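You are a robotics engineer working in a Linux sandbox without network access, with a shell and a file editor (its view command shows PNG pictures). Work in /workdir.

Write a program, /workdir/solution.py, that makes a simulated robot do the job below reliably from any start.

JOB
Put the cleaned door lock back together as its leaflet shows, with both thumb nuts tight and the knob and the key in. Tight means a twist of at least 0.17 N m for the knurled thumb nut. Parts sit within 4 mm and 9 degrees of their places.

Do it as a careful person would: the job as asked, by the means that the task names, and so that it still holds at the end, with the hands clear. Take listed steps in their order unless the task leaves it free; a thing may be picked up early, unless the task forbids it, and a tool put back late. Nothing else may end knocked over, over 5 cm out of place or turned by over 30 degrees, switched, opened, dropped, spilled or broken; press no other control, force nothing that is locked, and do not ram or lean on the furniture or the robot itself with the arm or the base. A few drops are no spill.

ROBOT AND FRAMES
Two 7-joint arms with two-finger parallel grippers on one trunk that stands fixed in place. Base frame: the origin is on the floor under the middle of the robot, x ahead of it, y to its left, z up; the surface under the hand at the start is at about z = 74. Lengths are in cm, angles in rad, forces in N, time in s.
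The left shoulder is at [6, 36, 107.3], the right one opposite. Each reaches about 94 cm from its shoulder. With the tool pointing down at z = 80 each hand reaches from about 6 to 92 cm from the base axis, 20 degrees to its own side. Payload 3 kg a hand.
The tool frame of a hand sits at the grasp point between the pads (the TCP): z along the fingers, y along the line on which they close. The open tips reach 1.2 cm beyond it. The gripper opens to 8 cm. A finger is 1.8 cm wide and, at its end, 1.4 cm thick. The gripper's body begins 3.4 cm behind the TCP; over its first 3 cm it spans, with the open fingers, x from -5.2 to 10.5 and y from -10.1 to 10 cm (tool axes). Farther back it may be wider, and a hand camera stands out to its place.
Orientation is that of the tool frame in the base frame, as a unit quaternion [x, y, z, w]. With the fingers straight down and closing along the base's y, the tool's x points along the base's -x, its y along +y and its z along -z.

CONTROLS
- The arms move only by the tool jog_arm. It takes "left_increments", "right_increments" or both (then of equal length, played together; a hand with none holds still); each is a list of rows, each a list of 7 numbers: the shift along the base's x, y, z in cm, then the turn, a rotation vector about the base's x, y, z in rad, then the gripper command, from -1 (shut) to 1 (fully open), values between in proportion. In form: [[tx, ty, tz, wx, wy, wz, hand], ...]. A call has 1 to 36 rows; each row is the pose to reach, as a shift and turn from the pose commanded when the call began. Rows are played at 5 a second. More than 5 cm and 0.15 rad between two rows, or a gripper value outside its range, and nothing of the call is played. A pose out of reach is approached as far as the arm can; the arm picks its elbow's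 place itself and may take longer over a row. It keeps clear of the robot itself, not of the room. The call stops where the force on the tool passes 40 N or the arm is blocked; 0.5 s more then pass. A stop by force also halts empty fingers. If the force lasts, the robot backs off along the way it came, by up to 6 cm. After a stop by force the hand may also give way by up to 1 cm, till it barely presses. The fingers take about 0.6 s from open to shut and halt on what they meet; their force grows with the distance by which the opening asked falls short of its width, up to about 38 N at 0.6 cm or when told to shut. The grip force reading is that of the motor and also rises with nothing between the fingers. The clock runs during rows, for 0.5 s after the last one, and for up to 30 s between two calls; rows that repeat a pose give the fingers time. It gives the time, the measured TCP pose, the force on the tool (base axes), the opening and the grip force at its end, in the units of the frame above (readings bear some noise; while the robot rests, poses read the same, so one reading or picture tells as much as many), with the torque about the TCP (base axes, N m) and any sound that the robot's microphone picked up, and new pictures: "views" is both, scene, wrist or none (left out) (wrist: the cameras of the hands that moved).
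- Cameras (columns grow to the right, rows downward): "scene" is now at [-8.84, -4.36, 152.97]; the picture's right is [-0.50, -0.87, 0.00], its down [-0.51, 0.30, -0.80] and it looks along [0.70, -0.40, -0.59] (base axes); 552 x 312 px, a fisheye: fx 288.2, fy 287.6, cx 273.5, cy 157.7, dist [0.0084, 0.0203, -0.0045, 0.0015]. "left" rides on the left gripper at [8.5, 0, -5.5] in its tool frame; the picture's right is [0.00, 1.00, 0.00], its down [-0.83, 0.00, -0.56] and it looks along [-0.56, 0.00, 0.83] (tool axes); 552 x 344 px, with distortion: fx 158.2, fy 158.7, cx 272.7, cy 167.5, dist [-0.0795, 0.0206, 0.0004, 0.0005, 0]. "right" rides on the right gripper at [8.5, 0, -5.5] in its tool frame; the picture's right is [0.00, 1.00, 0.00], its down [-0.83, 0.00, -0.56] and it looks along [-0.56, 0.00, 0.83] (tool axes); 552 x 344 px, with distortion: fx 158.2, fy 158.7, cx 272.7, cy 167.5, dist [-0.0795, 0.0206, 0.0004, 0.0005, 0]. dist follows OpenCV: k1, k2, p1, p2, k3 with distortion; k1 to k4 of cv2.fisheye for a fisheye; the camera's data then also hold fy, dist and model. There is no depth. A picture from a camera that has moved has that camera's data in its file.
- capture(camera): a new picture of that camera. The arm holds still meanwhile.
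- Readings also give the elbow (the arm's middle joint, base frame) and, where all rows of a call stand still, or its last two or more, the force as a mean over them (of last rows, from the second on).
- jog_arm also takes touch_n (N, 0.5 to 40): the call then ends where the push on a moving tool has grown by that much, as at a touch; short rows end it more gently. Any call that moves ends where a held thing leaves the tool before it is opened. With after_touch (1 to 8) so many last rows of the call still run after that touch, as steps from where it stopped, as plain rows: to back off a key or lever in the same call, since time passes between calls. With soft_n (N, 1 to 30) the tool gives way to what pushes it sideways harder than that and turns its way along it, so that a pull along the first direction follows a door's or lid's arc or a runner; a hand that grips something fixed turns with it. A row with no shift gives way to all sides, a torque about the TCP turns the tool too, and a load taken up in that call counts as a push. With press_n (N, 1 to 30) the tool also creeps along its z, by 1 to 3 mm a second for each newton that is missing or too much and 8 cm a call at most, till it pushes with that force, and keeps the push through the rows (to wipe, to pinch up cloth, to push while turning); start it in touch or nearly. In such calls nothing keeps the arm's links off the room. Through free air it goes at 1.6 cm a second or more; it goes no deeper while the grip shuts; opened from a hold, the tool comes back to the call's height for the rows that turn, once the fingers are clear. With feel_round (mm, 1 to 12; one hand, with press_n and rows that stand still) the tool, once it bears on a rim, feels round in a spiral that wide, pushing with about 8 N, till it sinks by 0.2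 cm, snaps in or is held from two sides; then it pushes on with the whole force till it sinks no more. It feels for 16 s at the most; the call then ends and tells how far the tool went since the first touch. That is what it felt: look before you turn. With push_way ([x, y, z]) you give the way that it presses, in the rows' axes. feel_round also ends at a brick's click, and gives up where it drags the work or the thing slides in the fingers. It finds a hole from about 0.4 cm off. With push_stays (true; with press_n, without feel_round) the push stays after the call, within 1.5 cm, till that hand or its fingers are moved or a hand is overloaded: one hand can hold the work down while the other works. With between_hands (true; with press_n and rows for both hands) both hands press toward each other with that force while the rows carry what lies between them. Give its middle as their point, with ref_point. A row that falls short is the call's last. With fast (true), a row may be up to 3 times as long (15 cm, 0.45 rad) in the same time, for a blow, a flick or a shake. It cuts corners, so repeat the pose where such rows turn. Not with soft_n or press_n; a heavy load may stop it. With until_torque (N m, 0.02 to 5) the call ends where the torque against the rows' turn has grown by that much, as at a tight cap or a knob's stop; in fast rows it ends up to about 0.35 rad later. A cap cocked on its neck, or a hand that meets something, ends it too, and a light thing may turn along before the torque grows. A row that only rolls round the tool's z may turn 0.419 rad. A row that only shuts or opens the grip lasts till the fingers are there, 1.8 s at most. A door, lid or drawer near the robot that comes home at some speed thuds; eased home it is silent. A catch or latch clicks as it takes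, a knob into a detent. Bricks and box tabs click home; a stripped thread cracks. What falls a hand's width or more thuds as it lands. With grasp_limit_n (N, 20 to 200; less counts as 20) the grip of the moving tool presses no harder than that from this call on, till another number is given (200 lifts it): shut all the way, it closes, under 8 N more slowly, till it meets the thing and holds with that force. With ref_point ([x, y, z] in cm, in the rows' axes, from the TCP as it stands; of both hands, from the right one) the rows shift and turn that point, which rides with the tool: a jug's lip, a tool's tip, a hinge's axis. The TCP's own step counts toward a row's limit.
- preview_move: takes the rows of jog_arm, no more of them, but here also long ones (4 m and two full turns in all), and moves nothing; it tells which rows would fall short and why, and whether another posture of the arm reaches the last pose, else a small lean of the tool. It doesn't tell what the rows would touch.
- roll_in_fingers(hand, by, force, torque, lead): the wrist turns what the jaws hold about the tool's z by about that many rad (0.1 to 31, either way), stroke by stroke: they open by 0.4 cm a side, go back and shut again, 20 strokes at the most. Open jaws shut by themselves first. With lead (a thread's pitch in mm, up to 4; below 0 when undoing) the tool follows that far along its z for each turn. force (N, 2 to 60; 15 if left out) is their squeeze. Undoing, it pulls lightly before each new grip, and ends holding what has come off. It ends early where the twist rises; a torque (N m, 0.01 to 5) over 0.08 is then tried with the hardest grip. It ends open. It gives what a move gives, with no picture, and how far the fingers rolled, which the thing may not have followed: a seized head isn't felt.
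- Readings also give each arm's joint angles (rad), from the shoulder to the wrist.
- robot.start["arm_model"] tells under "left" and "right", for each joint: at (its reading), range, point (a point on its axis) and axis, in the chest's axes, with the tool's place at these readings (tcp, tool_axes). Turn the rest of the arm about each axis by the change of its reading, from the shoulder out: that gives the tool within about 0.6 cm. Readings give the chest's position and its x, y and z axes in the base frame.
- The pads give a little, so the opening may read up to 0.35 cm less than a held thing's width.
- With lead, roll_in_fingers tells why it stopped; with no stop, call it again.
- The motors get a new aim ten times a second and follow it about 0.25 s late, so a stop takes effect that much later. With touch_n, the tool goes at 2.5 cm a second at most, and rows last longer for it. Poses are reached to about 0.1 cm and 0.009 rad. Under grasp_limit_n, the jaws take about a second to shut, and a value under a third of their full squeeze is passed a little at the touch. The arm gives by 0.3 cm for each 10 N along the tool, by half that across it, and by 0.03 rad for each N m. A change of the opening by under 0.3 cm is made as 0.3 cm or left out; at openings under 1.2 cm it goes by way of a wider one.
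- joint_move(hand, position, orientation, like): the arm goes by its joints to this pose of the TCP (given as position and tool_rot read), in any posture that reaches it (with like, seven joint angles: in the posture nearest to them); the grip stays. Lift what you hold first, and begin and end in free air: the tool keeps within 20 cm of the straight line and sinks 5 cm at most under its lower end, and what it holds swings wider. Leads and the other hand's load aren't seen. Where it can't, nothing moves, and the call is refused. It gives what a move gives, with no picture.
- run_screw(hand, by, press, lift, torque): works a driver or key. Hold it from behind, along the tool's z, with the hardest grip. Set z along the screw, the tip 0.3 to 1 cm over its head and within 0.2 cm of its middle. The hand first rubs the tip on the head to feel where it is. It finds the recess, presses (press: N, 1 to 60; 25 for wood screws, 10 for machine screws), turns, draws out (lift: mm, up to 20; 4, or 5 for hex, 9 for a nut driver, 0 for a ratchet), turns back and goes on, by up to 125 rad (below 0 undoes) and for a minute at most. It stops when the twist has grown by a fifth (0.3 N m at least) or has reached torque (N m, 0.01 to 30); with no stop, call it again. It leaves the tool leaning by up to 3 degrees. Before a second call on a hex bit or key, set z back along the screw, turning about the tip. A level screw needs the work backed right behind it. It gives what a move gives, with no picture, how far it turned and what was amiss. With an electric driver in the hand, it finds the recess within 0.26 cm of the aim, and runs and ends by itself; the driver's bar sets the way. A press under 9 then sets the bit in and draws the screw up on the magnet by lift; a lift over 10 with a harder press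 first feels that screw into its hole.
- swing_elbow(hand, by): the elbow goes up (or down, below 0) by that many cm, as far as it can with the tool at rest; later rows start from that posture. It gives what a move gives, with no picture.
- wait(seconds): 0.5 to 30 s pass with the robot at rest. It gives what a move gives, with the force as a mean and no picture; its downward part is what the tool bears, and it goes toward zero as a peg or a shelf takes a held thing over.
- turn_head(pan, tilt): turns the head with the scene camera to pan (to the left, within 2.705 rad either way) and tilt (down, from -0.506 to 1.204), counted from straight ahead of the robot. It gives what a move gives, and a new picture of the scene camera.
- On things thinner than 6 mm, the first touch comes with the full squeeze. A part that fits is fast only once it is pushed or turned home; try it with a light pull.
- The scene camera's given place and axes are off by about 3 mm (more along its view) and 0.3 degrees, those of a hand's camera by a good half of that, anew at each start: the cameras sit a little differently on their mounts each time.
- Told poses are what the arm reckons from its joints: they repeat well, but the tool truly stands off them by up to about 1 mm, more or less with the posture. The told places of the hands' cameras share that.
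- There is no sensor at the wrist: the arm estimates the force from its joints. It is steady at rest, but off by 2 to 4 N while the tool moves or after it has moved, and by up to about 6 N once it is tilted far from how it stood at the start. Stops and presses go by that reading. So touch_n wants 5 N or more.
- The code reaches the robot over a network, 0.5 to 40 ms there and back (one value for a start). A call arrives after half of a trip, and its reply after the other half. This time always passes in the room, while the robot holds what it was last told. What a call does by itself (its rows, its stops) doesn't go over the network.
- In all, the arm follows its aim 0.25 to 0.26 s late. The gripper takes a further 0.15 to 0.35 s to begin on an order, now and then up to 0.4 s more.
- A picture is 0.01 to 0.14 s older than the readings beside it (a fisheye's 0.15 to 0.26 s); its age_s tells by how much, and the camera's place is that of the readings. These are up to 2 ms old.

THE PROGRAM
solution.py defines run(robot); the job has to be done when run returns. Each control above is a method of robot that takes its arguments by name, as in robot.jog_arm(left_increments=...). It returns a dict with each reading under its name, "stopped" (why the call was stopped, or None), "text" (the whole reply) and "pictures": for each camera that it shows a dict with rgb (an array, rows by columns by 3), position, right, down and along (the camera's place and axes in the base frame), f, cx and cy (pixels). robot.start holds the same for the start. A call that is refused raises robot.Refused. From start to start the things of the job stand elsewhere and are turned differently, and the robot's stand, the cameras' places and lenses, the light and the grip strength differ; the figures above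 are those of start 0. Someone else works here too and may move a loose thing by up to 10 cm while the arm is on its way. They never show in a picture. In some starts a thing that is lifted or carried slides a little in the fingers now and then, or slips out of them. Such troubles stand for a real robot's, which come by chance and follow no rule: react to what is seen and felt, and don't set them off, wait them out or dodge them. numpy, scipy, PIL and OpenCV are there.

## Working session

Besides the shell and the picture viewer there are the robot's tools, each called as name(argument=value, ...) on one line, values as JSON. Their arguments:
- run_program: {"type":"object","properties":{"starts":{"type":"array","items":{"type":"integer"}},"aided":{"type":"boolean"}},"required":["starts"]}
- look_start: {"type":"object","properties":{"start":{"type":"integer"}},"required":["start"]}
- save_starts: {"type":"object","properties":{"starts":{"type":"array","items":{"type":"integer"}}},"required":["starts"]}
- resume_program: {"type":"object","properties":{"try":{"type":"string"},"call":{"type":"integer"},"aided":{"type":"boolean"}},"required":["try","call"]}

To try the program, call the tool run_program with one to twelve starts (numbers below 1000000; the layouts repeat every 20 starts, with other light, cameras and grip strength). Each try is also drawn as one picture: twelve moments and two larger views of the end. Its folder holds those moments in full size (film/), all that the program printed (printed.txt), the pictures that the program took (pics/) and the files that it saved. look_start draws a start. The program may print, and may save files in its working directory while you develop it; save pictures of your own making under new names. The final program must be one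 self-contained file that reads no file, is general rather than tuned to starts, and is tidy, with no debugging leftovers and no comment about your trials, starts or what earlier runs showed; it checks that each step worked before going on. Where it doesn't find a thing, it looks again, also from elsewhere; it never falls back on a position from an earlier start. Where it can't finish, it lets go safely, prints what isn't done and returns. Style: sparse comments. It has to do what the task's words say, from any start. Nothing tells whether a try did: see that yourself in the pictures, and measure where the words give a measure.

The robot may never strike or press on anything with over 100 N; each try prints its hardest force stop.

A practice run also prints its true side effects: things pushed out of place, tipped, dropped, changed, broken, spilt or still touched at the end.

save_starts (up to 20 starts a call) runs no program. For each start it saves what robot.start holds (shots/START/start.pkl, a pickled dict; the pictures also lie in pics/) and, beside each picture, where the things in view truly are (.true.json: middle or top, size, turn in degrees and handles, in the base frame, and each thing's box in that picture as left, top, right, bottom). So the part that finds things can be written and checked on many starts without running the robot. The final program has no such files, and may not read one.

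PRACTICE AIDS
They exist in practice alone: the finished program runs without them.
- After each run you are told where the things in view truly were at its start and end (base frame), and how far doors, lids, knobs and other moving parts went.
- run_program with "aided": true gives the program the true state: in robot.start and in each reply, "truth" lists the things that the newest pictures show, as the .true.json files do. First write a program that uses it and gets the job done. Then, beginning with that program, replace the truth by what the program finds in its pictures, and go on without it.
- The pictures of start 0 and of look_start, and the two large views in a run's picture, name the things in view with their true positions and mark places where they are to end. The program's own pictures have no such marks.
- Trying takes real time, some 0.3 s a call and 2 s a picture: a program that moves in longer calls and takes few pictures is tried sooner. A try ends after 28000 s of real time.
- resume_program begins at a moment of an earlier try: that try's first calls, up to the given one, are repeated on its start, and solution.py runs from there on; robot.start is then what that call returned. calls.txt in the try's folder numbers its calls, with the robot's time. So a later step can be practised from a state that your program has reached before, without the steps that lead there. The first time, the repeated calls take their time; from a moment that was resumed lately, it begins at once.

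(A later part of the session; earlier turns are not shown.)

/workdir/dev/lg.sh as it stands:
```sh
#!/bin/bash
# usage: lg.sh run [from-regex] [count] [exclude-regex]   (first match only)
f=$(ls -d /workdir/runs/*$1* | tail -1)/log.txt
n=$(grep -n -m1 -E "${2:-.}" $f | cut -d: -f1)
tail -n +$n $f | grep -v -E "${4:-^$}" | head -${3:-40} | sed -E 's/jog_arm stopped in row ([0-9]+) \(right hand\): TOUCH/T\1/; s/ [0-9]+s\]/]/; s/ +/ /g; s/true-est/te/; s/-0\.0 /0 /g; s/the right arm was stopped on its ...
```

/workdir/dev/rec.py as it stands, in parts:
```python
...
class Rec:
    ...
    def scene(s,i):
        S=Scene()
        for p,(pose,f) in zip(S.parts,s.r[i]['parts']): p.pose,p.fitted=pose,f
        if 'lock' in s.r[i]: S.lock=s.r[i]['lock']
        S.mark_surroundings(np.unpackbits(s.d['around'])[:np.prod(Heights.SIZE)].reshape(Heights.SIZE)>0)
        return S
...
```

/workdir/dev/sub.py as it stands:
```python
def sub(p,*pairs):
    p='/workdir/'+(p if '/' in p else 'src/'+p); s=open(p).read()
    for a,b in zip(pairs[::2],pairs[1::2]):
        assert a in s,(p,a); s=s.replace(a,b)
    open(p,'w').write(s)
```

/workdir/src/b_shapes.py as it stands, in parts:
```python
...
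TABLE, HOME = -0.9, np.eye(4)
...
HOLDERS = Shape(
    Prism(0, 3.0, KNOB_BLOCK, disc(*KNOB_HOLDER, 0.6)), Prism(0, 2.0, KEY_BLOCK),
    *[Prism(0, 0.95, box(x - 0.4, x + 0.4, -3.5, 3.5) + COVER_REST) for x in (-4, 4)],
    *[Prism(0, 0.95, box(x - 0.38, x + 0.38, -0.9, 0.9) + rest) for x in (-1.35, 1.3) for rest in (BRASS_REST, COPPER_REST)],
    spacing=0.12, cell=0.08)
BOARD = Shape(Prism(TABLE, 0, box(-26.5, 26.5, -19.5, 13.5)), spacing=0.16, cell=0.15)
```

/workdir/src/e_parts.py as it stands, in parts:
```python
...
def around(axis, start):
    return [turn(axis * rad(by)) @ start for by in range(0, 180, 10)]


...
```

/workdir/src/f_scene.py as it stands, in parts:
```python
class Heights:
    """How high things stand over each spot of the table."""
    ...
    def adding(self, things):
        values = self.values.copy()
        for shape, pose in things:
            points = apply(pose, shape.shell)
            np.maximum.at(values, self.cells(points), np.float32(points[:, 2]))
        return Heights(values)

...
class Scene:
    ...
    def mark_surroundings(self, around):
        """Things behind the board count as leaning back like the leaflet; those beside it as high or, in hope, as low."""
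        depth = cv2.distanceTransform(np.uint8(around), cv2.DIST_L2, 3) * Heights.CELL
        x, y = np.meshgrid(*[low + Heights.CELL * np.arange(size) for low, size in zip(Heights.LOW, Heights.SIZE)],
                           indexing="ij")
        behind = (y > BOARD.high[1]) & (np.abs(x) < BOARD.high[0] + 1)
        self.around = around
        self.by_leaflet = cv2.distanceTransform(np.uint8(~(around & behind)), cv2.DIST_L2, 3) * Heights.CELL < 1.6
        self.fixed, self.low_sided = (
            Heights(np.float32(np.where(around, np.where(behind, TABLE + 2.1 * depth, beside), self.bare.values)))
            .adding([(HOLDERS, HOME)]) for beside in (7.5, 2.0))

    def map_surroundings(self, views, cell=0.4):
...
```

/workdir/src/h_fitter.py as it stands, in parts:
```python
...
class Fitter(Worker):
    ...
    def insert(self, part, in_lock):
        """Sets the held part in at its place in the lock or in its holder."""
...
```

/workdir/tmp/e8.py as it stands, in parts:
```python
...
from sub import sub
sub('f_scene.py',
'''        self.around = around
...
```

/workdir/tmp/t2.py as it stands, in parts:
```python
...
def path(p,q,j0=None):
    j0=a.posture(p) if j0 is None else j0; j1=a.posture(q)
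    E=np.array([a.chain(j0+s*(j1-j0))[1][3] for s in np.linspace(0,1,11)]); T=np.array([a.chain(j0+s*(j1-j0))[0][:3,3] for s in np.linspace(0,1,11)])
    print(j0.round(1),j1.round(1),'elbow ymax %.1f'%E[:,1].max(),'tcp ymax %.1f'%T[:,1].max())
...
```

```bash
cd /workdir && cat dev/t_ins.py dev/rec.py dev/x_key.py dev/x_drop.py dev/hooks.py; ls runs | tail -40; df -h /workdir | tail -1
```

```text
# re-runs inspect on recorded view groups; usage: t_ins.py runs mode(drop|normal) part-regex shard nshards [every]
from rec import *
import re
TN={'latch':'latch','follower':'follower','spring':'spring','dead bolt':'dead bolt','brass lever':'brass lever','copper lever':'copper lever','cover':'cover','knob':'knob','key':'key','first nut':'nut','second nut':'nut'}
jobs=[]
for f in sorted(g for r in sys.argv[1].split(',') for g in glob.glob(f'runs/{r}*/log.txt')):
    L=open(f).read().split('\n'); seen={}; dropped=None
    for l in L:
        m=re.search(r'next_move \w+ (.*) cost',l)
        if m: cur=m[1]
        if 'DROP ' in l or 'left the tool' in l or 'slipped' in l: dropped=cur
        m=re.search(r'inspect v(\d+) (.*?) (ASTRAY )?(-?\d\.\d\d) .*true-est \[(.*?)\]',l)
        if m:
            k=(f.split('/')[1],m[2],int(m[1])); e=np.linalg.norm(np.array(m[5].split(),float))
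            if k not in seen: seen[k]=[dropped==m[2],[]]
            seen[k][1].append((float(m[4]),e))
    jobs+=[(k,v[1]) for k,v in seen.items() if v[0]==(sys.argv[2]=='drop') and re.search(sys.argv[3],k[1])]
jobs=jobs[::int(sys.argv[6]) if len(sys.argv)>6 else 1]; R=None
for (run,name,i),old in jobs[int(sys.argv[4])::int(sys.argv[5])]:
    if R is None or run not in R.dir: R=Rec(run)
    S=R.scene(i+2); P=part(S,name); A=R.arm(i+2); V=R.views([i,i+1,i+2])
    T=[t for t in R.r[i+2]['truth'] if TN[name] in t['name'] and 'size' in t]
    if not T: continue
    C=[apply(inv(A.origin),t['centre']) for t in T]; j=np.argmin([np.linalg.norm(c-P.centre) for c in C]); d=np.linalg.norm((C[j]-P.centre)[:2])
    if d>(7 if sys.argv[2]=='drop' else 3) and d<99 and os.environ.get('FAR') is None: continue
    t=time.process_time(); pose,merit=S.inspect(P,V,sys.argv[2]=='drop'); e=min(np.linalg.norm(c-apply(pose,P.shape.centre)) for c in C)
    print(f"{run[:3]}/{run[9:]} {name[:6]} v{i} d{d:.0f} z{C[j][2]:.1f} t{T[j].get('tilt',0)} old {' '.join('%.2f/%.1f'%o for o in old)} NEW {merit:.2f}/{e:.1f} t{np.degrees(angle(pose[:3,2],Z)):.0f} {time.process_time()-t:.0f}s{' <<<' if e>.45 else ''}",flush=True)
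import sys,time; sys.path.insert(0,'dev')
from lib import *
class Rec:
    def __init__(s,name):
        s.dir=sorted(glob.glob(f'runs/*{name}*'))[-1]; s.d=load(s.dir+'/rec.pkl'); s.r=s.d['views']
    def arm(s,i):
        a=FakeArm(s.r[i]['side']); a.origin,a.mount=s.r[i]['origin'],s.r[i]['mount']; a.offset=s.r[i].get('offset',np.eye(4)); a.sharpening=s.r[i].get('sharpening',0.); return a
    def recal(s):
        ii=[i for i in s.find('calibrate') if s.r[i]['side']=='right'][:6]; a=s.arm(ii[-1]+1); a.offset=np.eye(4); a.sharpening=0.; a.support=calibrate(a,[s.view(i,a) for i in ii],HOME,[]); return a
    def true(s,i,a,name):
        return [(apply(inv(a.origin),t['centre']),t.get('yaw',0)+90) for t in s.r[i]['truth'] if name in t['name'] and 'size' in t]
    def view(s,i,arm=None):
        r=s.r[i]; pic=dict(r['pic']); pic['rgb']=cv2.imdecode(pic['rgb'],1)
        v=view_of(dict(r,pic=pic),arm or s.arm(i)); v.rec=r; return v
    def views(s,ii,at=None):
        a=s.arm(ii[-1] if at is None else at); return [s.view(i,a) for i in ii]
    def scene(s,i):
        S=Scene()
        for p,(pose,f) in zip(S.parts,s.r[i]['parts']): p.pose,p.fitted=pose,f
        if 'lock' in s.r[i]: S.lock=s.r[i]['lock']
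        S.mark_surroundings(np.unpackbits(s.d['around'])[:np.prod(Heights.SIZE)].reshape(Heights.SIZE)>0)
        return S
    def find(s,tag): return [i for i,r in enumerate(s.r) if tag in r['tag']]
def part(S,n): return [p for p in S.parts if p.name.startswith(n)][0]
def robot_stub(n=0):
    class R: start=load(f'shots/{n}/start.pkl'); Refused=Exception
    return R
def bright(im): return (255*(im/255.)**.75).astype(np.uint8)
# harness: only cover and key; the key is dropped again and again
_N=int(os.getcwd().split('start')[-1]); _rng=np.random.default_rng(_N)
_KEEP={'cover','key'}
Scene.loose=property(lambda s:[p for p in s.parts if not p.fitted])
if _N%3==0:
    _carry=Part.carrying
    def _c2(s,rng,count=40000):
        g=_carry(s,rng,count)
        if s.shape is KEY:
            b=np.array([apply(inv(h),BOW)[0] for h in g.holding]); g.cost+=8*(np.abs(b)<.42)*(g.width==2.4)-2*np.abs(b)*(g.width==2.4)
        return g
    Part.carrying=_c2
def _inst(F,part,n=7):
    for _ in range(n):
        try: F.advance(part)
        except (Trouble,ValueError) as t: log('->',t); part.sure=False; F.recover()
        if part.fitted: return True
    log('GIVE UP',part.name); return False
def _run(robot):
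    F=Fitter(robot); S=F.scene; key=S.named('key'); _inst(F,S.named('cover')); F.find(key)
    for trial in range(4):
        key.fitted=False; m=F.planner.next_move(key)
        if m.part is not key: F.find(m.part); F.carry_out(F.planner.next_move(key)); m=F.planner.next_move(key)
        F.grip(m); F.lift(key); f=_rng.uniform(0.05,1); spot=np.r_[np.array(KEY_HOLDER)*(1-f)+f*np.array(KEYHOLE),4.5]
        F.travel(shifted(F.arm.aim,spot-(F.arm.aim@F.in_hand)[:3,3])); log('DROP key',trial,spot)
        F.arm.set_opening(2.5); F.recover()
        ok=_inst(F,key); print('trial',trial,ok); log('TRIAL',trial,ok)
        if not ok or time.time()-_T0>1500: break
# harness: lets parts fall on their way, to practise the recovery; nuts are only set on
_PLAN={97:{'key':[.5],'first nut':[.9],'follower':[1.]},98:{'key':[.15],'knob':[1.],'brass lever':[1.]},83:{'key':[1.],'latch':[1.],'cover':[.5]},
 96:{'key':[.8],'knob':[.5],'copper lever':[.9]},102:{'key':[.3],'dead bolt':[.9],'spring':[1.]},108:{'key':[.65],'cover':[1.],'second nut':[1.]},
 100:{'key':[.9],'knob':[.2],'latch':[.7]},105:{'key':[.05],'spring':[.8],'dead bolt':[.5]},109:{'key':[1.],'knob':[.8],'follower':[.8],'cover':[.85]}}.get(int(os.getcwd().split('start')[-1]),{})
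_SKIP=set()
Scene.loose=property(lambda s:[p for p in s.parts if not p.fitted and p.name not in _SKIP])
_wrap(Worker,'travel',lambda *a,**k:None)
_follow=Arm.follow
def _f(s,poses,**o):
    F=_ST['F']
    if F and F.held is not None and _PLAN.get(F.held.name) and _ST['tag'].endswith('/travel') and np.linalg.norm((poses[-1]-poses[0])[:2,3])>2:
        f=_PLAN[F.held.name].pop(0); d=np.array([np.linalg.norm((p-poses[0])[:2,3]) for p in poses])
        _follow(s,poses[:1+np.argmax(d>=f*d[-1]-1e-6)],**o); log('DROP',F.held.name,f,_show(s.pose@F.in_hand))
        s.opening=min(8,s.width+1.5); _follow(s,[s.aim]*3); s.opening=0; _follow(s,[s.aim]*3)
        return 'DROPPED'
    return _follow(s,poses,**o)
Arm.follow=_f
def _tighten(s,nut): s.held=None; _SKIP.add(nut.name); return False
Fitter.tighten=_tighten
def _install(s,part):
    for _ in range(8):
        try: s.advance(part)
        except (Trouble,ValueError) as t: print(t); log('->',t); part.sure=False; s.recover()
        if part.fitted or part.name in _SKIP: return
    print('GIVE UP',part.name); log('GIVE UP',part.name); _SKIP.add(part.name)
Fitter.install=_install
def _c(v): return '['+' '.join(('%.2f'%x).replace('-0.00','0').replace('0.00','0').replace('0.','.',int(abs(x)<1)) for x in v)+']'
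def _t(t): return _c(t[:3])+'('+' '.join('%.0f'%x for x in np.degrees(t[3:])).replace('-0','0')+')'
_fit=fit
def fit(*a,**k):
    r=_fit(*a,**k); _ST['fits']=_ST['fits'][-40:]+[r]; return r
def _clear(*a): _ST['fits']=[]
_wrap(Worker,'calibrate',lambda s,r,b:f"{s.arm.side} origin {_show(s.arm.origin)} mount {_t(twist_between(HOME,s.arm.mount))} off {s.arm.offset[1,3]:.2f} sup {_ST['fits'][-1][1]:.2f}")
_wrap(Worker,'survey',lambda s,r,b,*a:' '.join(f"{p.name[:3]}:{p.merit:.2f}@{p.centre[0]:.0f},{p.centre[1]:.0f}" for p in s.scene.loose))
_wrap(Scene,'inspect',lambda s,r,b,p,v,a=False:f"v{v[0].index} {p.name} {'ASTRAY ' if a else ''}{r[1]:.2f} {_show(r[0])} {_true(p,apply(r[0],p.shape.centre))}")
_gone=Scene.gone
def _g(s,p,v):
    r=_gone(s,p,v)
    if r: log('GONE',p.name,_true(p))
    return r
Scene.gone=_g
_wrap(Arm,'swing_to',lambda s,r,b,p:f"q3 {b:.1f}->{s.joints[2]:.1f}" if abs(b-s.joints[2])>.7 else None,lambda s,p:s.joints[2])
_wrap(Planner,'next_move',lambda s,r,b,p:f"{r.arm.side} {r.part.name} cost {r.cost:.1f} open {r.opening:.1f} lean {np.degrees(angle((r.pose@r.grip.tool)[:3,2],-Z)):.0f} -> {'lock' if r.goal is None else _show(r.goal)}")
_wrap(Fitter,'grip',lambda s,r,b,m:f"{m.part.name} v{len(_REC)-1} {_ST['fits'][-1][1]:.2f} w {s.arm.width:.2f}/{m.grip.width} F {_ST['grip']} hold {_c((s.in_hand@m.grip.holding)[:3,3])}")
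def _inh(s,p,q): return _t(np.r_[apply(p,s.held.shape.centre)-apply(q,s.held.shape.centre),rotvec(p@inv(q))])
def _hf(s): return _ST['fits'][-1:]*7 if s.held.shape is SPRING else _ST['fits'][-(11 if s.held.shape is COVER else 7):]
_wrap(Fitter,'lift',lambda s,r,b,p:None)
_wrap(Fitter,'check_hold',lambda s,r,b,over_lock=0:f"v{r.index} {max(f[1] for f in _hf(s)[:-6]):.2f}/{max(f[1] for f in _hf(s)[-6:]):.2f} {_inh(s,s.in_hand,b)}{' SLID' if s.gripped is not b else ''}",lambda s,**k:_clear() or s.gripped)
_wrap(Fitter,'check_case',lambda s,r,b,v:f"{len(_ST['fits'])}:{_ST['fits'][-1][1]:.2f} {_t(twist_between(b,s.scene.lock))}",lambda s,v:_clear() or s.scene.lock)
_wrap(Fitter,'step',lambda s,r,b,t,st,f=7:f"{'touch' if r else 'down'} {(s.arm.pose-t)[2,3]:.2f} F {_c(s.arm.force)}" if st<.2 else None)
def _yaw(p): return np.degrees(np.arctan2(*-p[1::-1,0]))
_wrap(Fitter,'insert',lambda s,r,b,p,i:f"{p.name} short {(s.arm.pose@s.in_hand-(s.scene.place(p) if i else p.stand))[2,3]:.2f} camera yaw {_yaw(s.arm.pose)+180:.0f}")
_wrap(Fitter,'tighten',lambda s,r,b,p:None if r else f"FAILED z {s.arm.pose[2,3]-b:.2f}",lambda s,p:s.arm.pose[2,3])
_mv=Arm.move
def _m(s,*a,**k):
    r=_mv(s,*a,**k); _ST.setdefault('tq',[]).append((s.torque[2],s.force[2],s.pose[2,3])); return r
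Arm.move=_m
def _nutyaw(p):
    F=_ST['F']; T=[t for t in _ST['truth'].get('last',[]) if 'size' in t]; n=[t for t in T if 'nut' in t['name']]; c=[t for t in T if t['name'].endswith('cover')]
    if not n or not c or p.shape is not NUT: return ''
    n=min(n,key=lambda t:np.linalg.norm(apply(inv(F.right.origin),t['centre'])-F.scene.place(p)[:3,3])); return f"nutyaw {(n['yaw']-c[0]['yaw'])%360:.0f}"
_wrap(Fitter,'bear_down',lambda s,r,b,p:f"{r} rolled {p.rolled:.1f} fit {_ST['fits'][-1][1]:.2f} off {_c((_ST['fits'][-1][0]-b)[:2,3])} z {_ST['tq'][-3][2]:.2f} F {_ST['tq'][-3][1]:.0f} {_ST['tq'][-2][1]:.0f} Tz {_ST['tq'][-2][0]:.2f} {_nutyaw(p)}",lambda s,p:s.arm.pose)
for _n in ('feel_in','work_in','rock'): _wrap(Fitter,_n,lambda s,r,b,*a:f"{r} {_t(twist_between(b,s.arm.pose))} F {_c(s.arm.force)}",lambda s,*a:s.arm.pose)
def _off(s,o,pose): P=s.place(o); pose=o.nearest(pose,P); return _t(np.r_[apply(pose,o.shape.centre)-apply(P,o.shape.centre),rotvec(pose@inv(P))])
def _seat(s,r,b,p,v):
    f=_ST['fits']; m=f"{p.name[:3]}{'*'*(len(v)>3)} {'ok' if r else 'BAD'} {max(x[1] for x in f[:-2]):.2f}/{max(x[1] for x in f[-2:]):.2f}{_off(s,p,p.pose)}"
    _ST.setdefault('seat',[]).append(m)
_wrap(Scene,'check_seat',_seat,_clear)
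_wrap(Scene,'follow_lock',lambda s,r,b,*a:_ST.update(ls=max(f[1] for f in _ST['fits'][-5:])))
def _caseyaw():
    c=[t for t in _ST['truth'].get('last',[]) if 'case' in t['name'] and 'size' in t]
    if not c: return ''
    F=_ST['F']; return f"case te {_c((apply(inv(F.right.origin),c[0]['centre'])-F.scene.lock[:3,3])[:2])} {c[0]['yaw']+90:.0f}"
_wrap(Fitter,'verify',lambda s,r,b,p:f"v{len(_REC)-3} {(_ST['seat'] or ['LOST'])[-1]} {_true(p)} lock {_ST['ls']:.2f} {_t(twist_between(HOME,s.scene.lock))} {_caseyaw()} {_nutyaw(p)}\n      others "+' '.join(_ST['seat'][:-1]),lambda s,p:_ST.update(seat=[]))
_wrap(Fitter,'recover',lambda s,r,b:'')
_wrap(Fitter,'erect',lambda s,r,b:f"w {s.arm.width:.2f} at {_c(s.arm.pose[:3,3])} key {_c(s.in_hand[:3,3])} bow {_c(apply(s.in_hand,BOW))} X {_c(s.in_hand[:3,0])}")
019_start57
020_start57
021_start57
022_start0
023_start60
023_start62
023_start69
024_start63
024_start64
024_start65
024_start66
024_start67
024_start73
024_start74
024_start76
024_start79
025_start80
025_start81
025_start82
025_start88
025_start89
025_start90
025_start91
025_start92
025_start95
026_start100
026_start102
026_start105
026_start108
026_start109
026_start83
026_start96
026_start97
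026_start98
027_start120
027_start122
027_start123
027_start124
027_start126
027_start127
/dev/vda        252G  7.3G   74G   9% /
```

```bash
cd /workdir && cat src/c_vision.py
```

```text
def ramp(value, low, high):
    return np.clip((value - low) / (high - low), 0, 1)


class View:
    """A picture from a hand's camera, with the state of that hand."""

    def __init__(self, picture, arm):
        self.arm, self.told_tool, self.hand = arm, arm.told, hand_boxes(arm.width)
        self.rgb, self.lens = picture["rgb"], picture["dist"]
        self.focal, self.middle = np.array([picture["f"], picture["fy"]]), np.array([picture["cx"], picture["cy"]])
        axes = Rotation.from_matrix(np.c_[picture["right"], picture["down"], picture["along"]]).as_matrix()
        self.told = frame(picture["position"], axes)

    @property
    def pose(self):
        return inv(self.arm.origin) @ self.told @ self.arm.mount

    @property
    def tool(self):
        return inv(self.arm.origin) @ self.told_tool @ self.arm.offset

    @property
    def eye(self):
        return self.pose[:3, 3]

    def project(self, points):
        local = apply(inv(self.pose), points)
        x, y = (np.clip(local[..., i] / np.maximum(local[..., 2], 1e-3), -3, 3) for i in (0, 1))
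        k1, k2, p1, p2, k3 = self.lens
        square = x * x + y * y
        scale = 1 + square * (k1 + square * (k2 + square * k3))
        return self.middle + self.focal * np.stack([x * scale + 2 * p1 * x * y + p2 * (square + 2 * x * x),
                                                    y * scale + 2 * p2 * x * y + p1 * (square + 2 * y * y)], -1)

    def frames(self, pixels):
        return np.all((pixels > 3) & (pixels < [self.rgb.shape[1] - 4, 0.8 * self.rgb.shape[0]]), -1)

    def behind_fingers(self, points):
        start = apply(inv(self.tool), points)[:, None]
        rays = apply(inv(self.tool), self.eye) - start + 1e-9
        a, b = (self.hand[:6, 0] - 0.05 - start) / rays, (self.hand[:6, 1] + 0.05 - start) / rays
        return np.any(np.maximum(np.minimum(a, b).max(2), 0) < np.maximum(a, b).min(2), 1)

    def sees(self, points, things):
        seen = self.frames(self.project(points)) & ~self.behind_fingers(points)
        for shape, pose in things:
            seen[seen] = ~shape.hides(apply(inv(pose), points[seen]), apply(inv(pose), self.eye))
        return seen

    @cached_property
    def features(self):
        image = np.sqrt(cv2.GaussianBlur(self.rgb.astype(np.float32), (0, 0), 0.5) / 255 + 0.02)
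        red, green, blue = (image + self.arm.sharpening * (image - cv2.GaussianBlur(image, (0, 0), 1))).T
        return np.ascontiguousarray(np.array([(red + green + blue) / 3, 1.5 * (red - green), 1.5 * (green - blue)]).T)

    @cached_property
    def unblocked(self):
        mask = np.ones(self.rgb.shape[:2], np.float32)
        for low, high in self.hand[:6]:
            corners = self.project(apply(self.tool, list(itertools.product(*zip(low - 0.15, high + 0.15)))))
            cv2.fillConvexPoly(mask, cv2.convexHull(np.int32(corners)), 0)
        mask[int(0.8 * len(mask)):] = mask[:2] = mask[:, :2] = mask[:, -2:] = 0
        return mask

    @cached_property
    def colours(self):
        """How much each pixel looks like each material, judged against the wood."""
        red, green, blue = np.log(cv2.GaussianBlur(self.rgb.astype(np.float32), (0, 0), 0.7) + 8).transpose(2, 0, 1)
        tones, wood = np.dstack([red - green, green - blue, green]), np.array([0.15, 0.3, 4.9])
        for width in (0.14, 0.08):
            alike = np.all(np.abs(tones - wood) < [0.7 * width, width, 1.2], 2) & (self.unblocked > 0)
            wood = np.median(tones[alike], 0) if alike.sum() > 500 else wood
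        warm, yellow, light = (tones - np.float32(wood)).transpose(2, 0, 1)
        grey, blued = ramp(0.54 * warm - 0.84 * yellow, 0.05, 0.12), ramp(-yellow, 0.36, 0.46)
        brass = np.minimum(ramp(yellow, 0.12, 0.28), ramp(yellow - 2 * warm, -0.05, 0.15))
        copper, grey = ramp(warm - 0.4 * yellow, 0.14, 0.24), grey * (1 - blued)
        return dict(brass=brass, copper=copper, blue=blued,
                    steel=grey * ramp(light, -1.0, -0.6), black=grey * ramp(-light, 0.2, 0.6),
                    table=ramp(yellow / 3 - warm, 0.09, 0.13) * ramp(warm, -0.38, -0.32) * ramp(-yellow, 0, 0.05),
                    wood=ramp(yellow, -0.13, -0.08) * ramp(warm, -0.1, -0.06) * (1 - brass) * (1 - copper))

    def showing(self, material, shape=None):
        """For each pixel, the material it shows and how much it counts. Things far wider than a given shape hardly do."""
        shown, counted = self.colours[material] * self.unblocked, self.unblocked
        if shape is not None:
            reach = (np.median(shape.high - shape.low) / 2 + 0.7) * self.focal[0] / max(self.eye[2] - shape.high[2], 5)
            covered = (self.colours["wood"] + self.colours["table"]) * self.unblocked < 0.5
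            inner = cv2.distanceTransform(np.uint8(covered), cv2.DIST_L2, 3) > reach
            small = cv2.distanceTransform(np.uint8(~inner), cv2.DIST_L2, 3) > 1.25 * reach + 2
            shown, counted = shown * small, counted * np.float32(np.where(small | ~covered, 1, 0.3))
        return np.dstack([shown, counted])

    def outline(self, shape, pose, others):
        """The points of a shape's edges that this view should show, and the normals to them in the picture."""
        points, tangents = shape.edges(apply(inv(pose), self.eye))
        placed = apply(pose, points)
        along = self.project(apply(pose, points + 0.01 * tangents)) - self.project(placed)
        seen = self.sees(placed, others) & (np.linalg.norm(along, axis=1) > 0.02)
        return points[seen], unit(along[seen])[:, ::-1] * [-1, 1]

    def nearest_edges(self, pixels, normals, reach):
        """How far along each normal the picture has an edge, and how strong it is, from 0 to 1."""
        steps = np.arange(-reach - 1, reach + 1.01, 0.5)
        spots = pixels[:, None] + steps[:, None] * normals[:, None]
        profile = sum(sample(self.features, spots + side * normals[:, None, ::-1] * [-1, 1], cv2.INTER_CUBIC)
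                      for side in (-1, 0, 1)) / 3
        slope = np.linalg.norm(profile[:, 2:] - profile[:, :-2], axis=2)
        before, at, after, steps = slope[:, :-2], slope[:, 1:-1], slope[:, 2:], steps[2:-2]
        merit = ((at >= before) & (at >= after)) * np.minimum(at, 0.08) ** 0.7 * np.exp(-1.4 * (steps / reach) ** 2)
        best = np.arange(len(pixels)), merit.argmax(1)
        offset = steps[best[1]] + 0.25 * (before - after)[best] / np.minimum((before - 2 * at + after)[best], -1e-6)
        found = merit[best] > 0
        return offset * found, np.clip((at[best] - 0.008) / 0.04, 0, 1) * found


def sample(image, pixels, interpolation=cv2.INTER_LINEAR):
    flat = pixels.reshape(-1, 2).astype(np.float32)
    rows = np.resize(flat, (len(flat) // 1000 + 1, 1000, 2))
    values = cv2.remap(image, rows, None, interpolation, borderMode=cv2.BORDER_REPLICATE)
    return values.reshape(-1, *image.shape[2:])[:len(flat)].reshape(pixels.shape[:-1] + image.shape[2:])


FREE = np.array([3, 3, 3, 1, 1, 1.0])
UPRIGHT = np.array([3, 3, 3, 1e-5, 1e-5, 1])
LEVEL = np.array([3, 3, 1e-5, 1e-5, 1e-5, 1])
MOUNT_PLAY = np.array([0.2, 0.2, 0.2, 0.004, 0.004, 0.004])


def fit(shape, pose, views, play=FREE, axes=np.eye(3), others=(), reaches=(4, 3, 2, 1.5, 1.5), about=None, calibrate=None):
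    """Moves a shape till its edges lie on those in the views; returns its pose and the share of edges that do.

    play is the doubt in the pose, as shifts along and turns about axes through the shape's point about.
    calibrate is an arm whose camera is fitted too.
    """
    basis = np.kron(np.eye(2), axes)
    doubt = np.r_[play, MOUNT_PLAY] if calibrate else play
    gone, support = np.zeros(len(doubt)), 0.0
    for reach in reaches:
        matches = []
        for view in views:
            points, normals = view.outline(shape, pose, others)
            if len(points):
                pixels = view.project(apply(pose, points))
                offsets, strength = view.nearest_edges(pixels, normals, reach)
                matches.append((view, points, normals, pixels + offsets[:, None] * normals, strength))
        if not matches:
            return pose, 0.0
        for _ in range(3):
            centre, rows, errors = apply(pose, shape.centre if about is None else about), [], []
            for view, points, normals, targets, _ in matches:
                placed = apply(pose, points)
                pixels = view.project(placed)
                slope = np.sum((view.project(placed + 0.01 * np.eye(3)[:, None]) - pixels) * normals, 2).T / 0.01
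                row = np.c_[slope, np.cross(placed - centre, slope)] @ basis
                if calibrate:
                    own = np.c_[slope, np.cross(placed - view.eye, slope)] @ np.kron(np.eye(2), view.pose[:3, :3])
                    row = np.c_[row, -own]
                rows.append(row * doubt)
                errors.append(np.sum((targets - pixels) * normals, 1))
            rows, errors = np.vstack(rows), np.concatenate(errors)
            strength = np.concatenate([match[4] for match in matches])
            weighted = rows.T * strength ** 2 / (1 + (4 * errors / reach) ** 2)
            step = np.linalg.solve(weighted @ rows + np.eye(len(doubt)), weighted @ errors - gone)
            gone += step
            pose = twisted(pose, basis @ (step * doubt)[:6], centre)
            if calibrate:
                calibrate.mount = calibrate.mount @ twisted(np.eye(4), (step * doubt)[6:], np.zeros(3))
        support = float(np.mean(strength * np.exp(-(errors / 0.7) ** 2)))
    return pose, support


def calibrate(arm, views, lock, others):
    """From views of the case: how a hand's camera sits, how soft its pictures are, and where the arm takes the lock to be."""
    results = []
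    for shift in np.vstack([np.zeros(3), 0.35 * np.eye(3), -0.35 * np.eye(3)]):
        arm.mount = frame(shift)
        results.append((*fit(CASE, lock, views, LEVEL, others=others, reaches=(6, 4, 3, 2), calibrate=arm), arm.mount))
    seen, _, arm.mount = max(results, key=SCORE)
    seen, support = fit(CASE, seen, views, LEVEL, others=others, reaches=(2, 1.5, 1.5), calibrate=arm)
    stripes = np.array([(0.88, y, z) for y in (-5.47, -4.97, 4.97, 5.47) for z in np.linspace(-0.4, 0.8, 8)])
    for _ in range(3):
        errors = []
        for view in views:
            offsets, strength = view.nearest_edges(view.project(apply(view.tool, stripes)), np.tile(X[:2], (32, 1)), 2.5)
            errors.append(np.where(strength > 0.3, offsets, np.nan).reshape(4, -1))
        aside = np.nanmean(np.nanmedian(np.hstack(errors), 1)) * np.linalg.norm(CAMERA) / views[0].focal[0]
        arm.offset = arm.offset @ frame(Y * aside)
    arm.origin, arm.sharpening = arm.origin @ seen @ inv(lock), float(2 * ramp(-support, -0.6, -0.45))
    return support


def case_guesses(view, span, count, cell=0.25):
    """Poses at which a view from above shows something like the case: a dark rim with light around it."""
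    line = np.arange(-span, span, cell)
    grid = np.stack(np.meshgrid(line, line, [RIM / 2], indexing="ij"), -1)[:, :, 0]
    dark = sample(view.showing("black")[..., 0], view.project(grid))
    near = np.stack(np.meshgrid(*[np.arange(-11, 11.1, cell)] * 2, indexing="ij"), -1)
    guesses = []
    for yaw in np.arange(0, np.pi, rad(6)):
        out = (np.abs(near @ turn(Z * yaw)[:2, :2]) - CASE.high[:2]).max(2)
        rim, around = (out < 0) & (out > -0.8), (out > 0.8) & (out < 2)
        response = cv2.filter2D(dark, -1, rim / rim.sum() - around / around.sum())
        for at in np.argwhere((response > 0.3) & (response == ndimage.maximum_filter(response, 25))):
            guesses.append((response[tuple(at)], grid[tuple(at)] * [1, 1, 0], yaw))
    guesses = sorted(guesses, key=lambda guess: -guess[0])[:count]
    return [frame(spot, turn(Z * (yaw + flip))) for _, spot, yaw in guesses for flip in (0, np.pi)]
```

```bash
cd /workdir && cat > dev/t_around.py <<'E'
from rec import *
ims=[]
for n in sys.argv[1:]:
    R=Rec(n); S=R.scene(len(R.r)-1)
    h=np.clip((S.fixed.values+1)*9,0,255).astype(np.uint8); im=cv2.applyColorMap(h,cv2.COLORMAP_JET)
    e=cv2.morphologyEx(np.uint8(S.around),cv2.MORPH_GRADIENT,np.ones((3,3)))>0; im[e]=255
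    im=np.ascontiguousarray(im.transpose(1,0,2)[::-1]); im=cv2.resize(im,None,fx=.4,fy=.4,interpolation=cv2.INTER_AREA); cv2.putText(im,n,(5,290),0,.5,(255,255,255),1); ims.append(im)
while len(ims)%3: ims.append(ims[0]*0)
cv2.imwrite('tmp/around.png',np.vstack([np.hstack(ims[i:i+3]) for i in range(0,len(ims),3)]))
E
python dev/t_around.py 027_start124 027_start120 027_start123 025_start88 025_start90 024_start73; grep -n "BOARD\s*=\|TABLE" src/b_shapes.py src/a_geometry.py | head
```

```text
src/b_shapes.py:8:TABLE, HOME = -0.9, np.eye(4)
src/b_shapes.py:62:BOARD = Shape(Prism(TABLE, 0, box(-26.5, 26.5, -19.5, 13.5)), spacing=0.16, cell=0.15)
```

View /workdir/tmp/around.png

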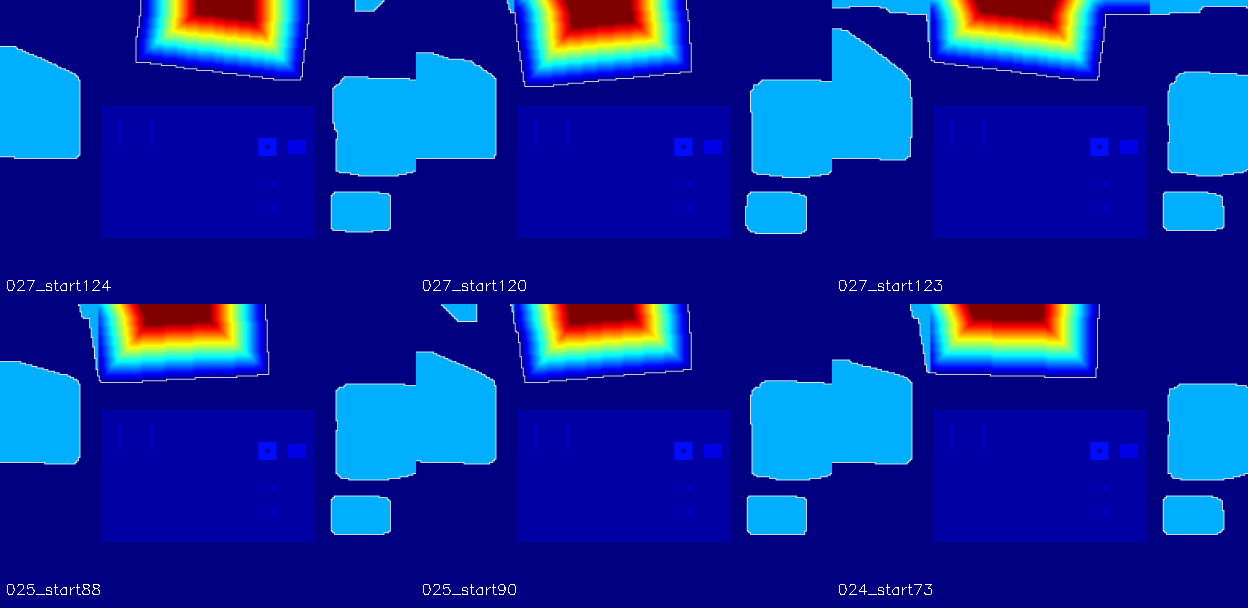

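```bash
cd /workdir && cp -r src src_027 && cat > tmp/e1.py <<'E'
import sys; sys.path.insert(0,'dev')
from sub import sub
sub('f_scene.py',
'''        depth = cv2.distanceTransform(np.uint8(around), cv2.DIST_L2, 3) * Heights.CELL
        x, y =''','''        x, y =''',
'''        behind = (y > BOARD.high[1]) & (np.abs(x) < BOARD.high[0] + 1)
        self.around = around
        self.by_leaflet = cv2.distanceTransform(np.uint8(~(around & behind)), cv2.DIST_L2, 3) * Heights.CELL < 1.6
        self.fixed, self.low_sided = (
            Heights(np.float32(np.where(around, np.where(behind, TABLE + 2.1 * depth, beside), self.bare.values)))
            .adding([(HOLDERS, HOME)]) for beside in (7.5, 2.0))
''','''        behind = around & (y > BOARD.high[1]) & (np.abs(x) < BOARD.high[0] + 3)
        depth = np.cumsum(ndimage.maximum_filter1d(behind, 31, axis=0), axis=1) * Heights.CELL
        self.around, self.by_leaflet = around, ndimage.distance_transform_edt(depth == 0) * Heights.CELL < 1.6
        ground = np.where(depth > 0, TABLE + 2.1 * depth, self.bare.values)
        self.fixed, self.low_sided = (Heights(np.float32(np.where(around & ~behind, np.maximum(ground, beside), ground)))
                                      .adding([(HOLDERS, HOME)]) for beside in (7.5, 2.0))
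''')
E
python tmp/e1.py; python dev/build.py; python dev/t_around.py 027_start124 027_start120 027_start123 025_start88 025_start90 024_start73; cat dev/lib.py | head -30; python - <<'E'
import numpy as np
from scipy import ndimage
print(ndimage.distance_transform_edt(np.ones((1040,760),bool)).min(), (ndimage.distance_transform_edt(np.ones((1040,760),bool))<16).sum())
E
```

```text
2029 lines
import glob,os
_d=os.path.dirname(os.path.abspath(__file__))
for _f in sorted(glob.glob(_d+'/../src/*.py')): exec(compile(open(_f).read(),_f,'exec'))
import pickle
def load(f): return pickle.load(open(f,'rb'))
def save(f,im): cv2.imwrite(f,np.ascontiguousarray(im[...,::-1]) if im.ndim==3 else im)
def up(im,k): return cv2.resize(im,None,fx=k,fy=k,interpolation=cv2.INTER_CUBIC)
def sheet(ims,per):
    h=max(i.shape[0] for i in ims); w=max(i.shape[1] for i in ims)
    ims=[np.pad(i,((0,h-i.shape[0]),(0,w-i.shape[1]),(0,0))) for i in ims]; ims+=[ims[0]*0]*(-len(ims)%per)
    return np.vstack([np.hstack(ims[i:i+per]) for i in range(0,len(ims),per)])
np.set_printoptions(precision=3,suppress=True,linewidth=160)
class FakeArm:
    def __init__(s,side='right'): s.mount=np.eye(4); s.offset=np.eye(4); s.sharpening=0.; s.side=side; s.origin=np.eye(4)
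def view_of(rec,arm):
    arm.told=rec['pose'] if 'pose' in rec else frame(rec['p'],rec['R']); arm.width=rec['w']
    v=View(rec['pic'],arm); v.truth=rec.get('truth'); return v
def overlay(v,items,half=(45,35),k=4,others=(),at=None):
    """items: [(shape,pose)]"""
    m=np.round(v.project(apply(items[0][1],items[0][0].centre) if at is None else at)); m=np.clip(m,0,[551,343])
    im=up(cv2.getRectSubPix(v.rgb,(2*half[0],2*half[1]),(m[0]+.5,m[1]+.5)),k); im=(255*(im/255.)**.75).astype(np.uint8)
    for (shape,pose),c in zip(items,[(255,0,0),(0,255,255),(255,0,255),(0,255,0)]*5):
        pts,_=v.outline(shape,pose,[o for o in list(others)+list(items) if o[1] is not pose])
        for p in v.project(apply(pose,pts))[::2]:
            cv2.circle(im,tuple(np.int32(((p-m-.5+np.array(half))*k-.5+k/2-k/2)*16)),9,c,-1,cv2.LINE_AA,4)
    return im
def show(pose):
    z=pose[:3,2]; return f"{pose[:3,3]} yaw {np.degrees(np.arctan2(pose[1,0],pose[0,0])):.1f} tilt {np.degrees(angle(z,Z)):.1f}"
def bright(im): return (255*(im/255.)**.75).astype(np.uint8)
1.0 198
```

View /workdir/tmp/around.png

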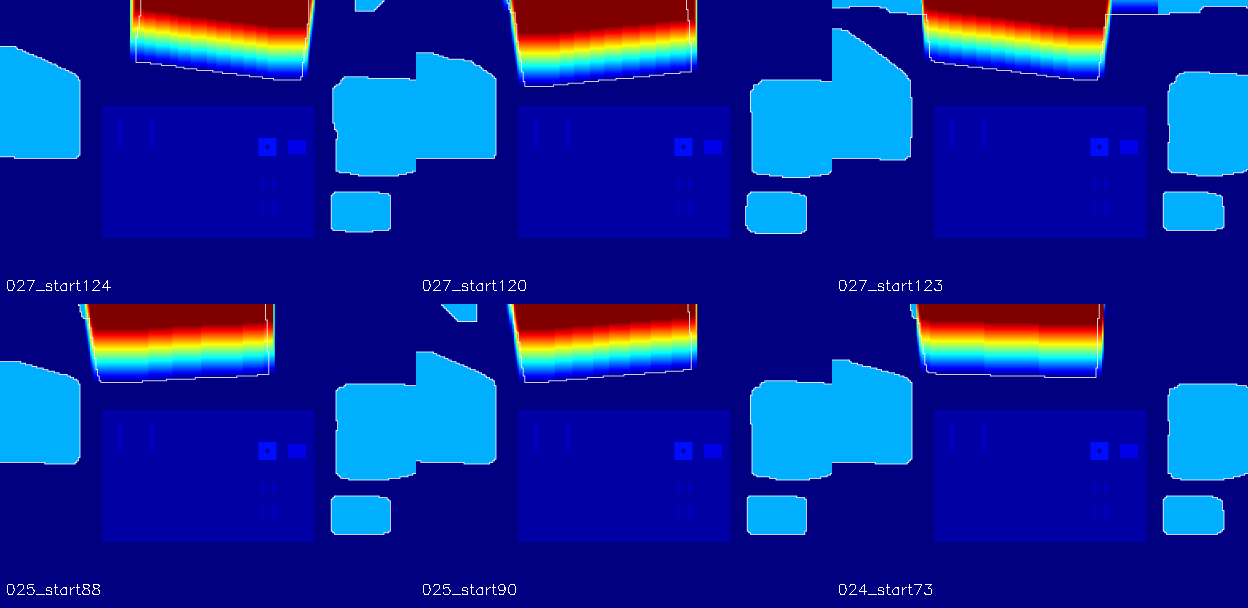

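```bash
cd /workdir && W=170 bash dev/lg.sh 027_start123 DROP 60 'swing_to|check_hold|check_case' | cut -c1-170 | tail -42
```

```text
[278] inspect v100 key ASTRAY 0.47 [16.17 -6.83 1.26] yaw -77.8 tilt 91.9 te [-13.57 4.49 4.73] yaw 0 tilt 0 (9s)
[284] inspect v100 key 0.47 [16.21 -6.84 1.04] yaw -77.9 tilt 90.7 te [-13.61 4.48 4.88] yaw 0 tilt 0 (7s)
[284] inspect v100 key ASTRAY 0.40 [27.26 -6.27 0.87] yaw 83.8 tilt 88.9 te [-17.95 4.25 4.95] yaw 0 tilt 0 (16s)
[303] survey dea:0.98@-12,-17 bra:1.30@15,-6 cop:1.21@15,-12 lat:1.09@-18,-5 fol:0.94@24,-0 spr:0.68@17,12 fir:1.09@22,-6 sec:1.07@-3,-18 key:0.71@-25,-22 kno:0.86@2,11 (
[309] inspect v115 key ASTRAY 0.49 [-24.34 -26.72 0.57] yaw 73.7 tilt 93.3 te [26.87 25.07 5.51] yaw 0 tilt 0 (8s)
[315] inspect v115 key 0.36 [-29.94 -22.49 -0.44] yaw 146.8 tilt 58.6 te [33.16 19.79 4.54] yaw 0 tilt 0 
[315] inspect v115 key ASTRAY 0.21 [-21.84 -24.91 0.4 ] yaw -160.6 tilt 45.7 te [25.55 24.27 3.1 ] yaw 0 tilt 0 (9s)
[338] survey dea:1.03@-12,-17 bra:1.23@15,-6 cop:1.25@15,-12 lat:1.07@-18,-5 fol:0.84@24,-0 spr:0.31@21,-6 fir:1.07@-3,-18 sec:0.48@16,11 key:0.45@23,-4 kno:0.87@2,11 (51
[338] -> the key is not to be found
[338] recover 
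[347] inspect v130 key ASTRAY 0.29 [21.39 -8.24 6.43] yaw 146.6 tilt 145.2 te [-15.72 4.67 2.24] yaw 0 tilt 0 (7s)
[353] inspect v130 key 0.23 [22.77 -6.15 0.58] yaw 116.8 tilt 49.9 te [-16.08 2.02 3.11] yaw 0 tilt 0 (6s)
[353] inspect v130 key ASTRAY 0.34 [16.8 -6.17 4.24] yaw -80.7 tilt 119.6 te [-13.82 4.24 3.32] yaw 0 tilt 0 (16s)
[376] survey dea:1.09@-12,-17 bra:1.28@15,-6 cop:1.34@15,-12 lat:1.14@-18,-5 fol:1.06@24,-0 spr:0.73@17,12 fir:1.05@22,-6 sec:1.02@-3,-18 key:0.62@-7,-22 kno:0.89@2,11 (4
[384] inspect v145 key ASTRAY 0.54 [ -6.49 -26.31 2.5 ] yaw 41.3 tilt 102.6 te [ 9.1 24.77 4.12] yaw 0 tilt 0 (7s)
[390] inspect v145 key 0.14 [-10.42 -20.27 0.31] yaw -114.2 tilt 25.6 te [14.88 18.42 2.51] yaw 0 tilt 0 (6s)
[390] inspect v145 key ASTRAY 0.34 [ 1.24 -21.18 0.91] yaw 50.7 tilt 87.7 te [ 7.3 17.36 4.83] yaw 0 tilt 0 (10s)
[412] survey dea:1.01@-12,-17 bra:1.29@15,-6 cop:1.16@15,-12 lat:1.09@-18,-5 fol:0.93@24,-0 spr:0.67@16,12 fir:1.05@-3,-18 sec:1.03@22,-6 key:0.26@23,3 kno:0.87@2,11 (42s
[418] inspect v160 key ASTRAY 0.47 [ 5.34 -1.85 12.1 ] yaw 1.6 tilt 175.4 te [ 0.36 0.06 -2.84] yaw 0 tilt 0 (7s)
[424] inspect v160 key 0.11 [ 1.04 2.28 10.08] yaw -63.4 tilt 173.0 te [ 4.5 -4.09 -0.82] yaw 0 tilt 0 
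[424] inspect v160 key ASTRAY 0.42 [ 5.25 -1.54 2. ] yaw -179.3 tilt 3.4 te [ 0.48 -0.05 0.48] yaw 0 tilt 0 (10s)
[446] survey dea:1.01@-12,-17 bra:1.25@15,-6 cop:1.20@15,-12 lat:1.03@-18,-5 fol:1.03@24,-0 spr:0.61@17,12 fir:1.02@-3,-18 sec:1.02@22,-6 key:0.33@10,18 kno:0.86@2,11 (46
[457] inspect v175 key ASTRAY 0.29 [ 4.53 14.98 8.23] yaw -30.8 tilt 134.7 te [ 2.59 -18.72 0.05] yaw 0 tilt 0 (8s)
[466] inspect v175 key 0.23 [14.22 18.69 1.18] yaw 149.4 tilt 54.3 te [ -5.56 -19.91 2.72] yaw 0 tilt 0 (6s)
[466] inspect v175 key ASTRAY 0.17 [ 6.29 14.71 8.57] yaw 148.1 tilt 129.0 te [ -2.82 -17.33 -0.55] yaw 0 tilt 0 (14s)
[485] survey dea:1.07@-12,-17 bra:1.28@15,-6 cop:1.40@15,-12 lat:1.12@-18,-5 fol:0.94@24,-0 spr:0.79@17,12 fir:0.91@-3,-18 sec:0.67@-30,-22 key:0.48@22,-3 kno:0.90@2,11 (
[494] inspect v190 key ASTRAY 0.46 [ 24.47 -10.52 0.77] yaw 29.8 tilt 87.6 te [-16.86 5.93 4.97] yaw 0 tilt 0 (8s)
[500] inspect v190 key 0.44 [22.55 -0.12 0.95] yaw 171.1 tilt 89.6 te [-16.1 1.84 4.9 ] yaw 0 tilt 0 (7s)
[500] inspect v190 key ASTRAY 0.43 [ 20.16 -11.06 0.91] yaw -15.8 tilt 89.0 te [-15.16 6.14 4.91] yaw 0 tilt 0 (15s)
[519] survey dea:0.96@-12,-17 bra:1.31@15,-6 cop:1.21@15,-12 lat:1.06@-18,-5 fol:0.96@24,-0 spr:0.37@17,10 fir:1.06@22,-6 sec:0.31@16,12 key:0.46@-5,-16 kno:0.84@2,11 (46
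[525] inspect v205 key ASTRAY 0.48 [ -2.36 -23.18 0.76] yaw -172.7 tilt 87.3 te [ 8.71 18.17 4.96] yaw 0 tilt 0 (8s)
[531] inspect v205 key 0.44 [ -7.81 -14.63 1.37] yaw -122.4 tilt 93.7 te [10.87 14.8 4.73] yaw 0 tilt 0 
[531] inspect v205 key ASTRAY 0.44 [ -0.8 -22.75 0.78] yaw 23.9 tilt 87.7 te [ 8.1 18. 4.96] yaw 0 tilt 0 (13s)
[555] survey dea:1.02@-12,-17 bra:1.23@15,-6 cop:1.19@15,-12 lat:1.03@-18,-5 fol:1.03@24,-0 spr:0.25@10,-1 fir:0.99@22,-6 sec:0.47@17,12 key:0.38@-3,-18 kno:0.88@2,11 (44
[555] -> the key is not to be found
[555] recover 
[561] inspect v220 key ASTRAY 0.49 [ -2.8 -23.23 0.95] yaw 2.7 tilt 89.6 te [ 8.89 18.19 4.91] yaw 0 tilt 0 (8s)
[568] inspect v220 key 0.47 [ -2.79 -23.23 0.97] yaw 2.8 tilt 89.9 te [ 8.88 18.19 4.9 ] yaw 0 tilt 0 
[568] inspect v220 key ASTRAY 0.45 [ -2.85 -23.23 0.91] yaw 2.4 tilt 89.3 te [ 8.91 18.19 4.93] yaw 0 tilt 0 (13s)
[590] survey dea:1.10@-12,-17 bra:1.26@15,-6 cop:1.38@15,-12 lat:1.15@-18,-5 fol:1.06@24,-0 spr:0.69@17,12 fir:1.04@-3,-18 sec:1.03@22,-6 key:0.41@8,18 kno:0.87@2,11 (43s
[601] inspect v235 key ASTRAY 0.37 [11.62 17.72 4.87] yaw 55.0 tilt 99.7 te [ -2.39 -19.92 1.58] yaw 0 tilt 0 (8s)
[609] inspect v235 key 0.24 [ 5.19 19.05 3.33] yaw -155.5 tilt 59.0 te [ -2. -19.7 0.8] yaw 0 tilt 0 (6s)
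```

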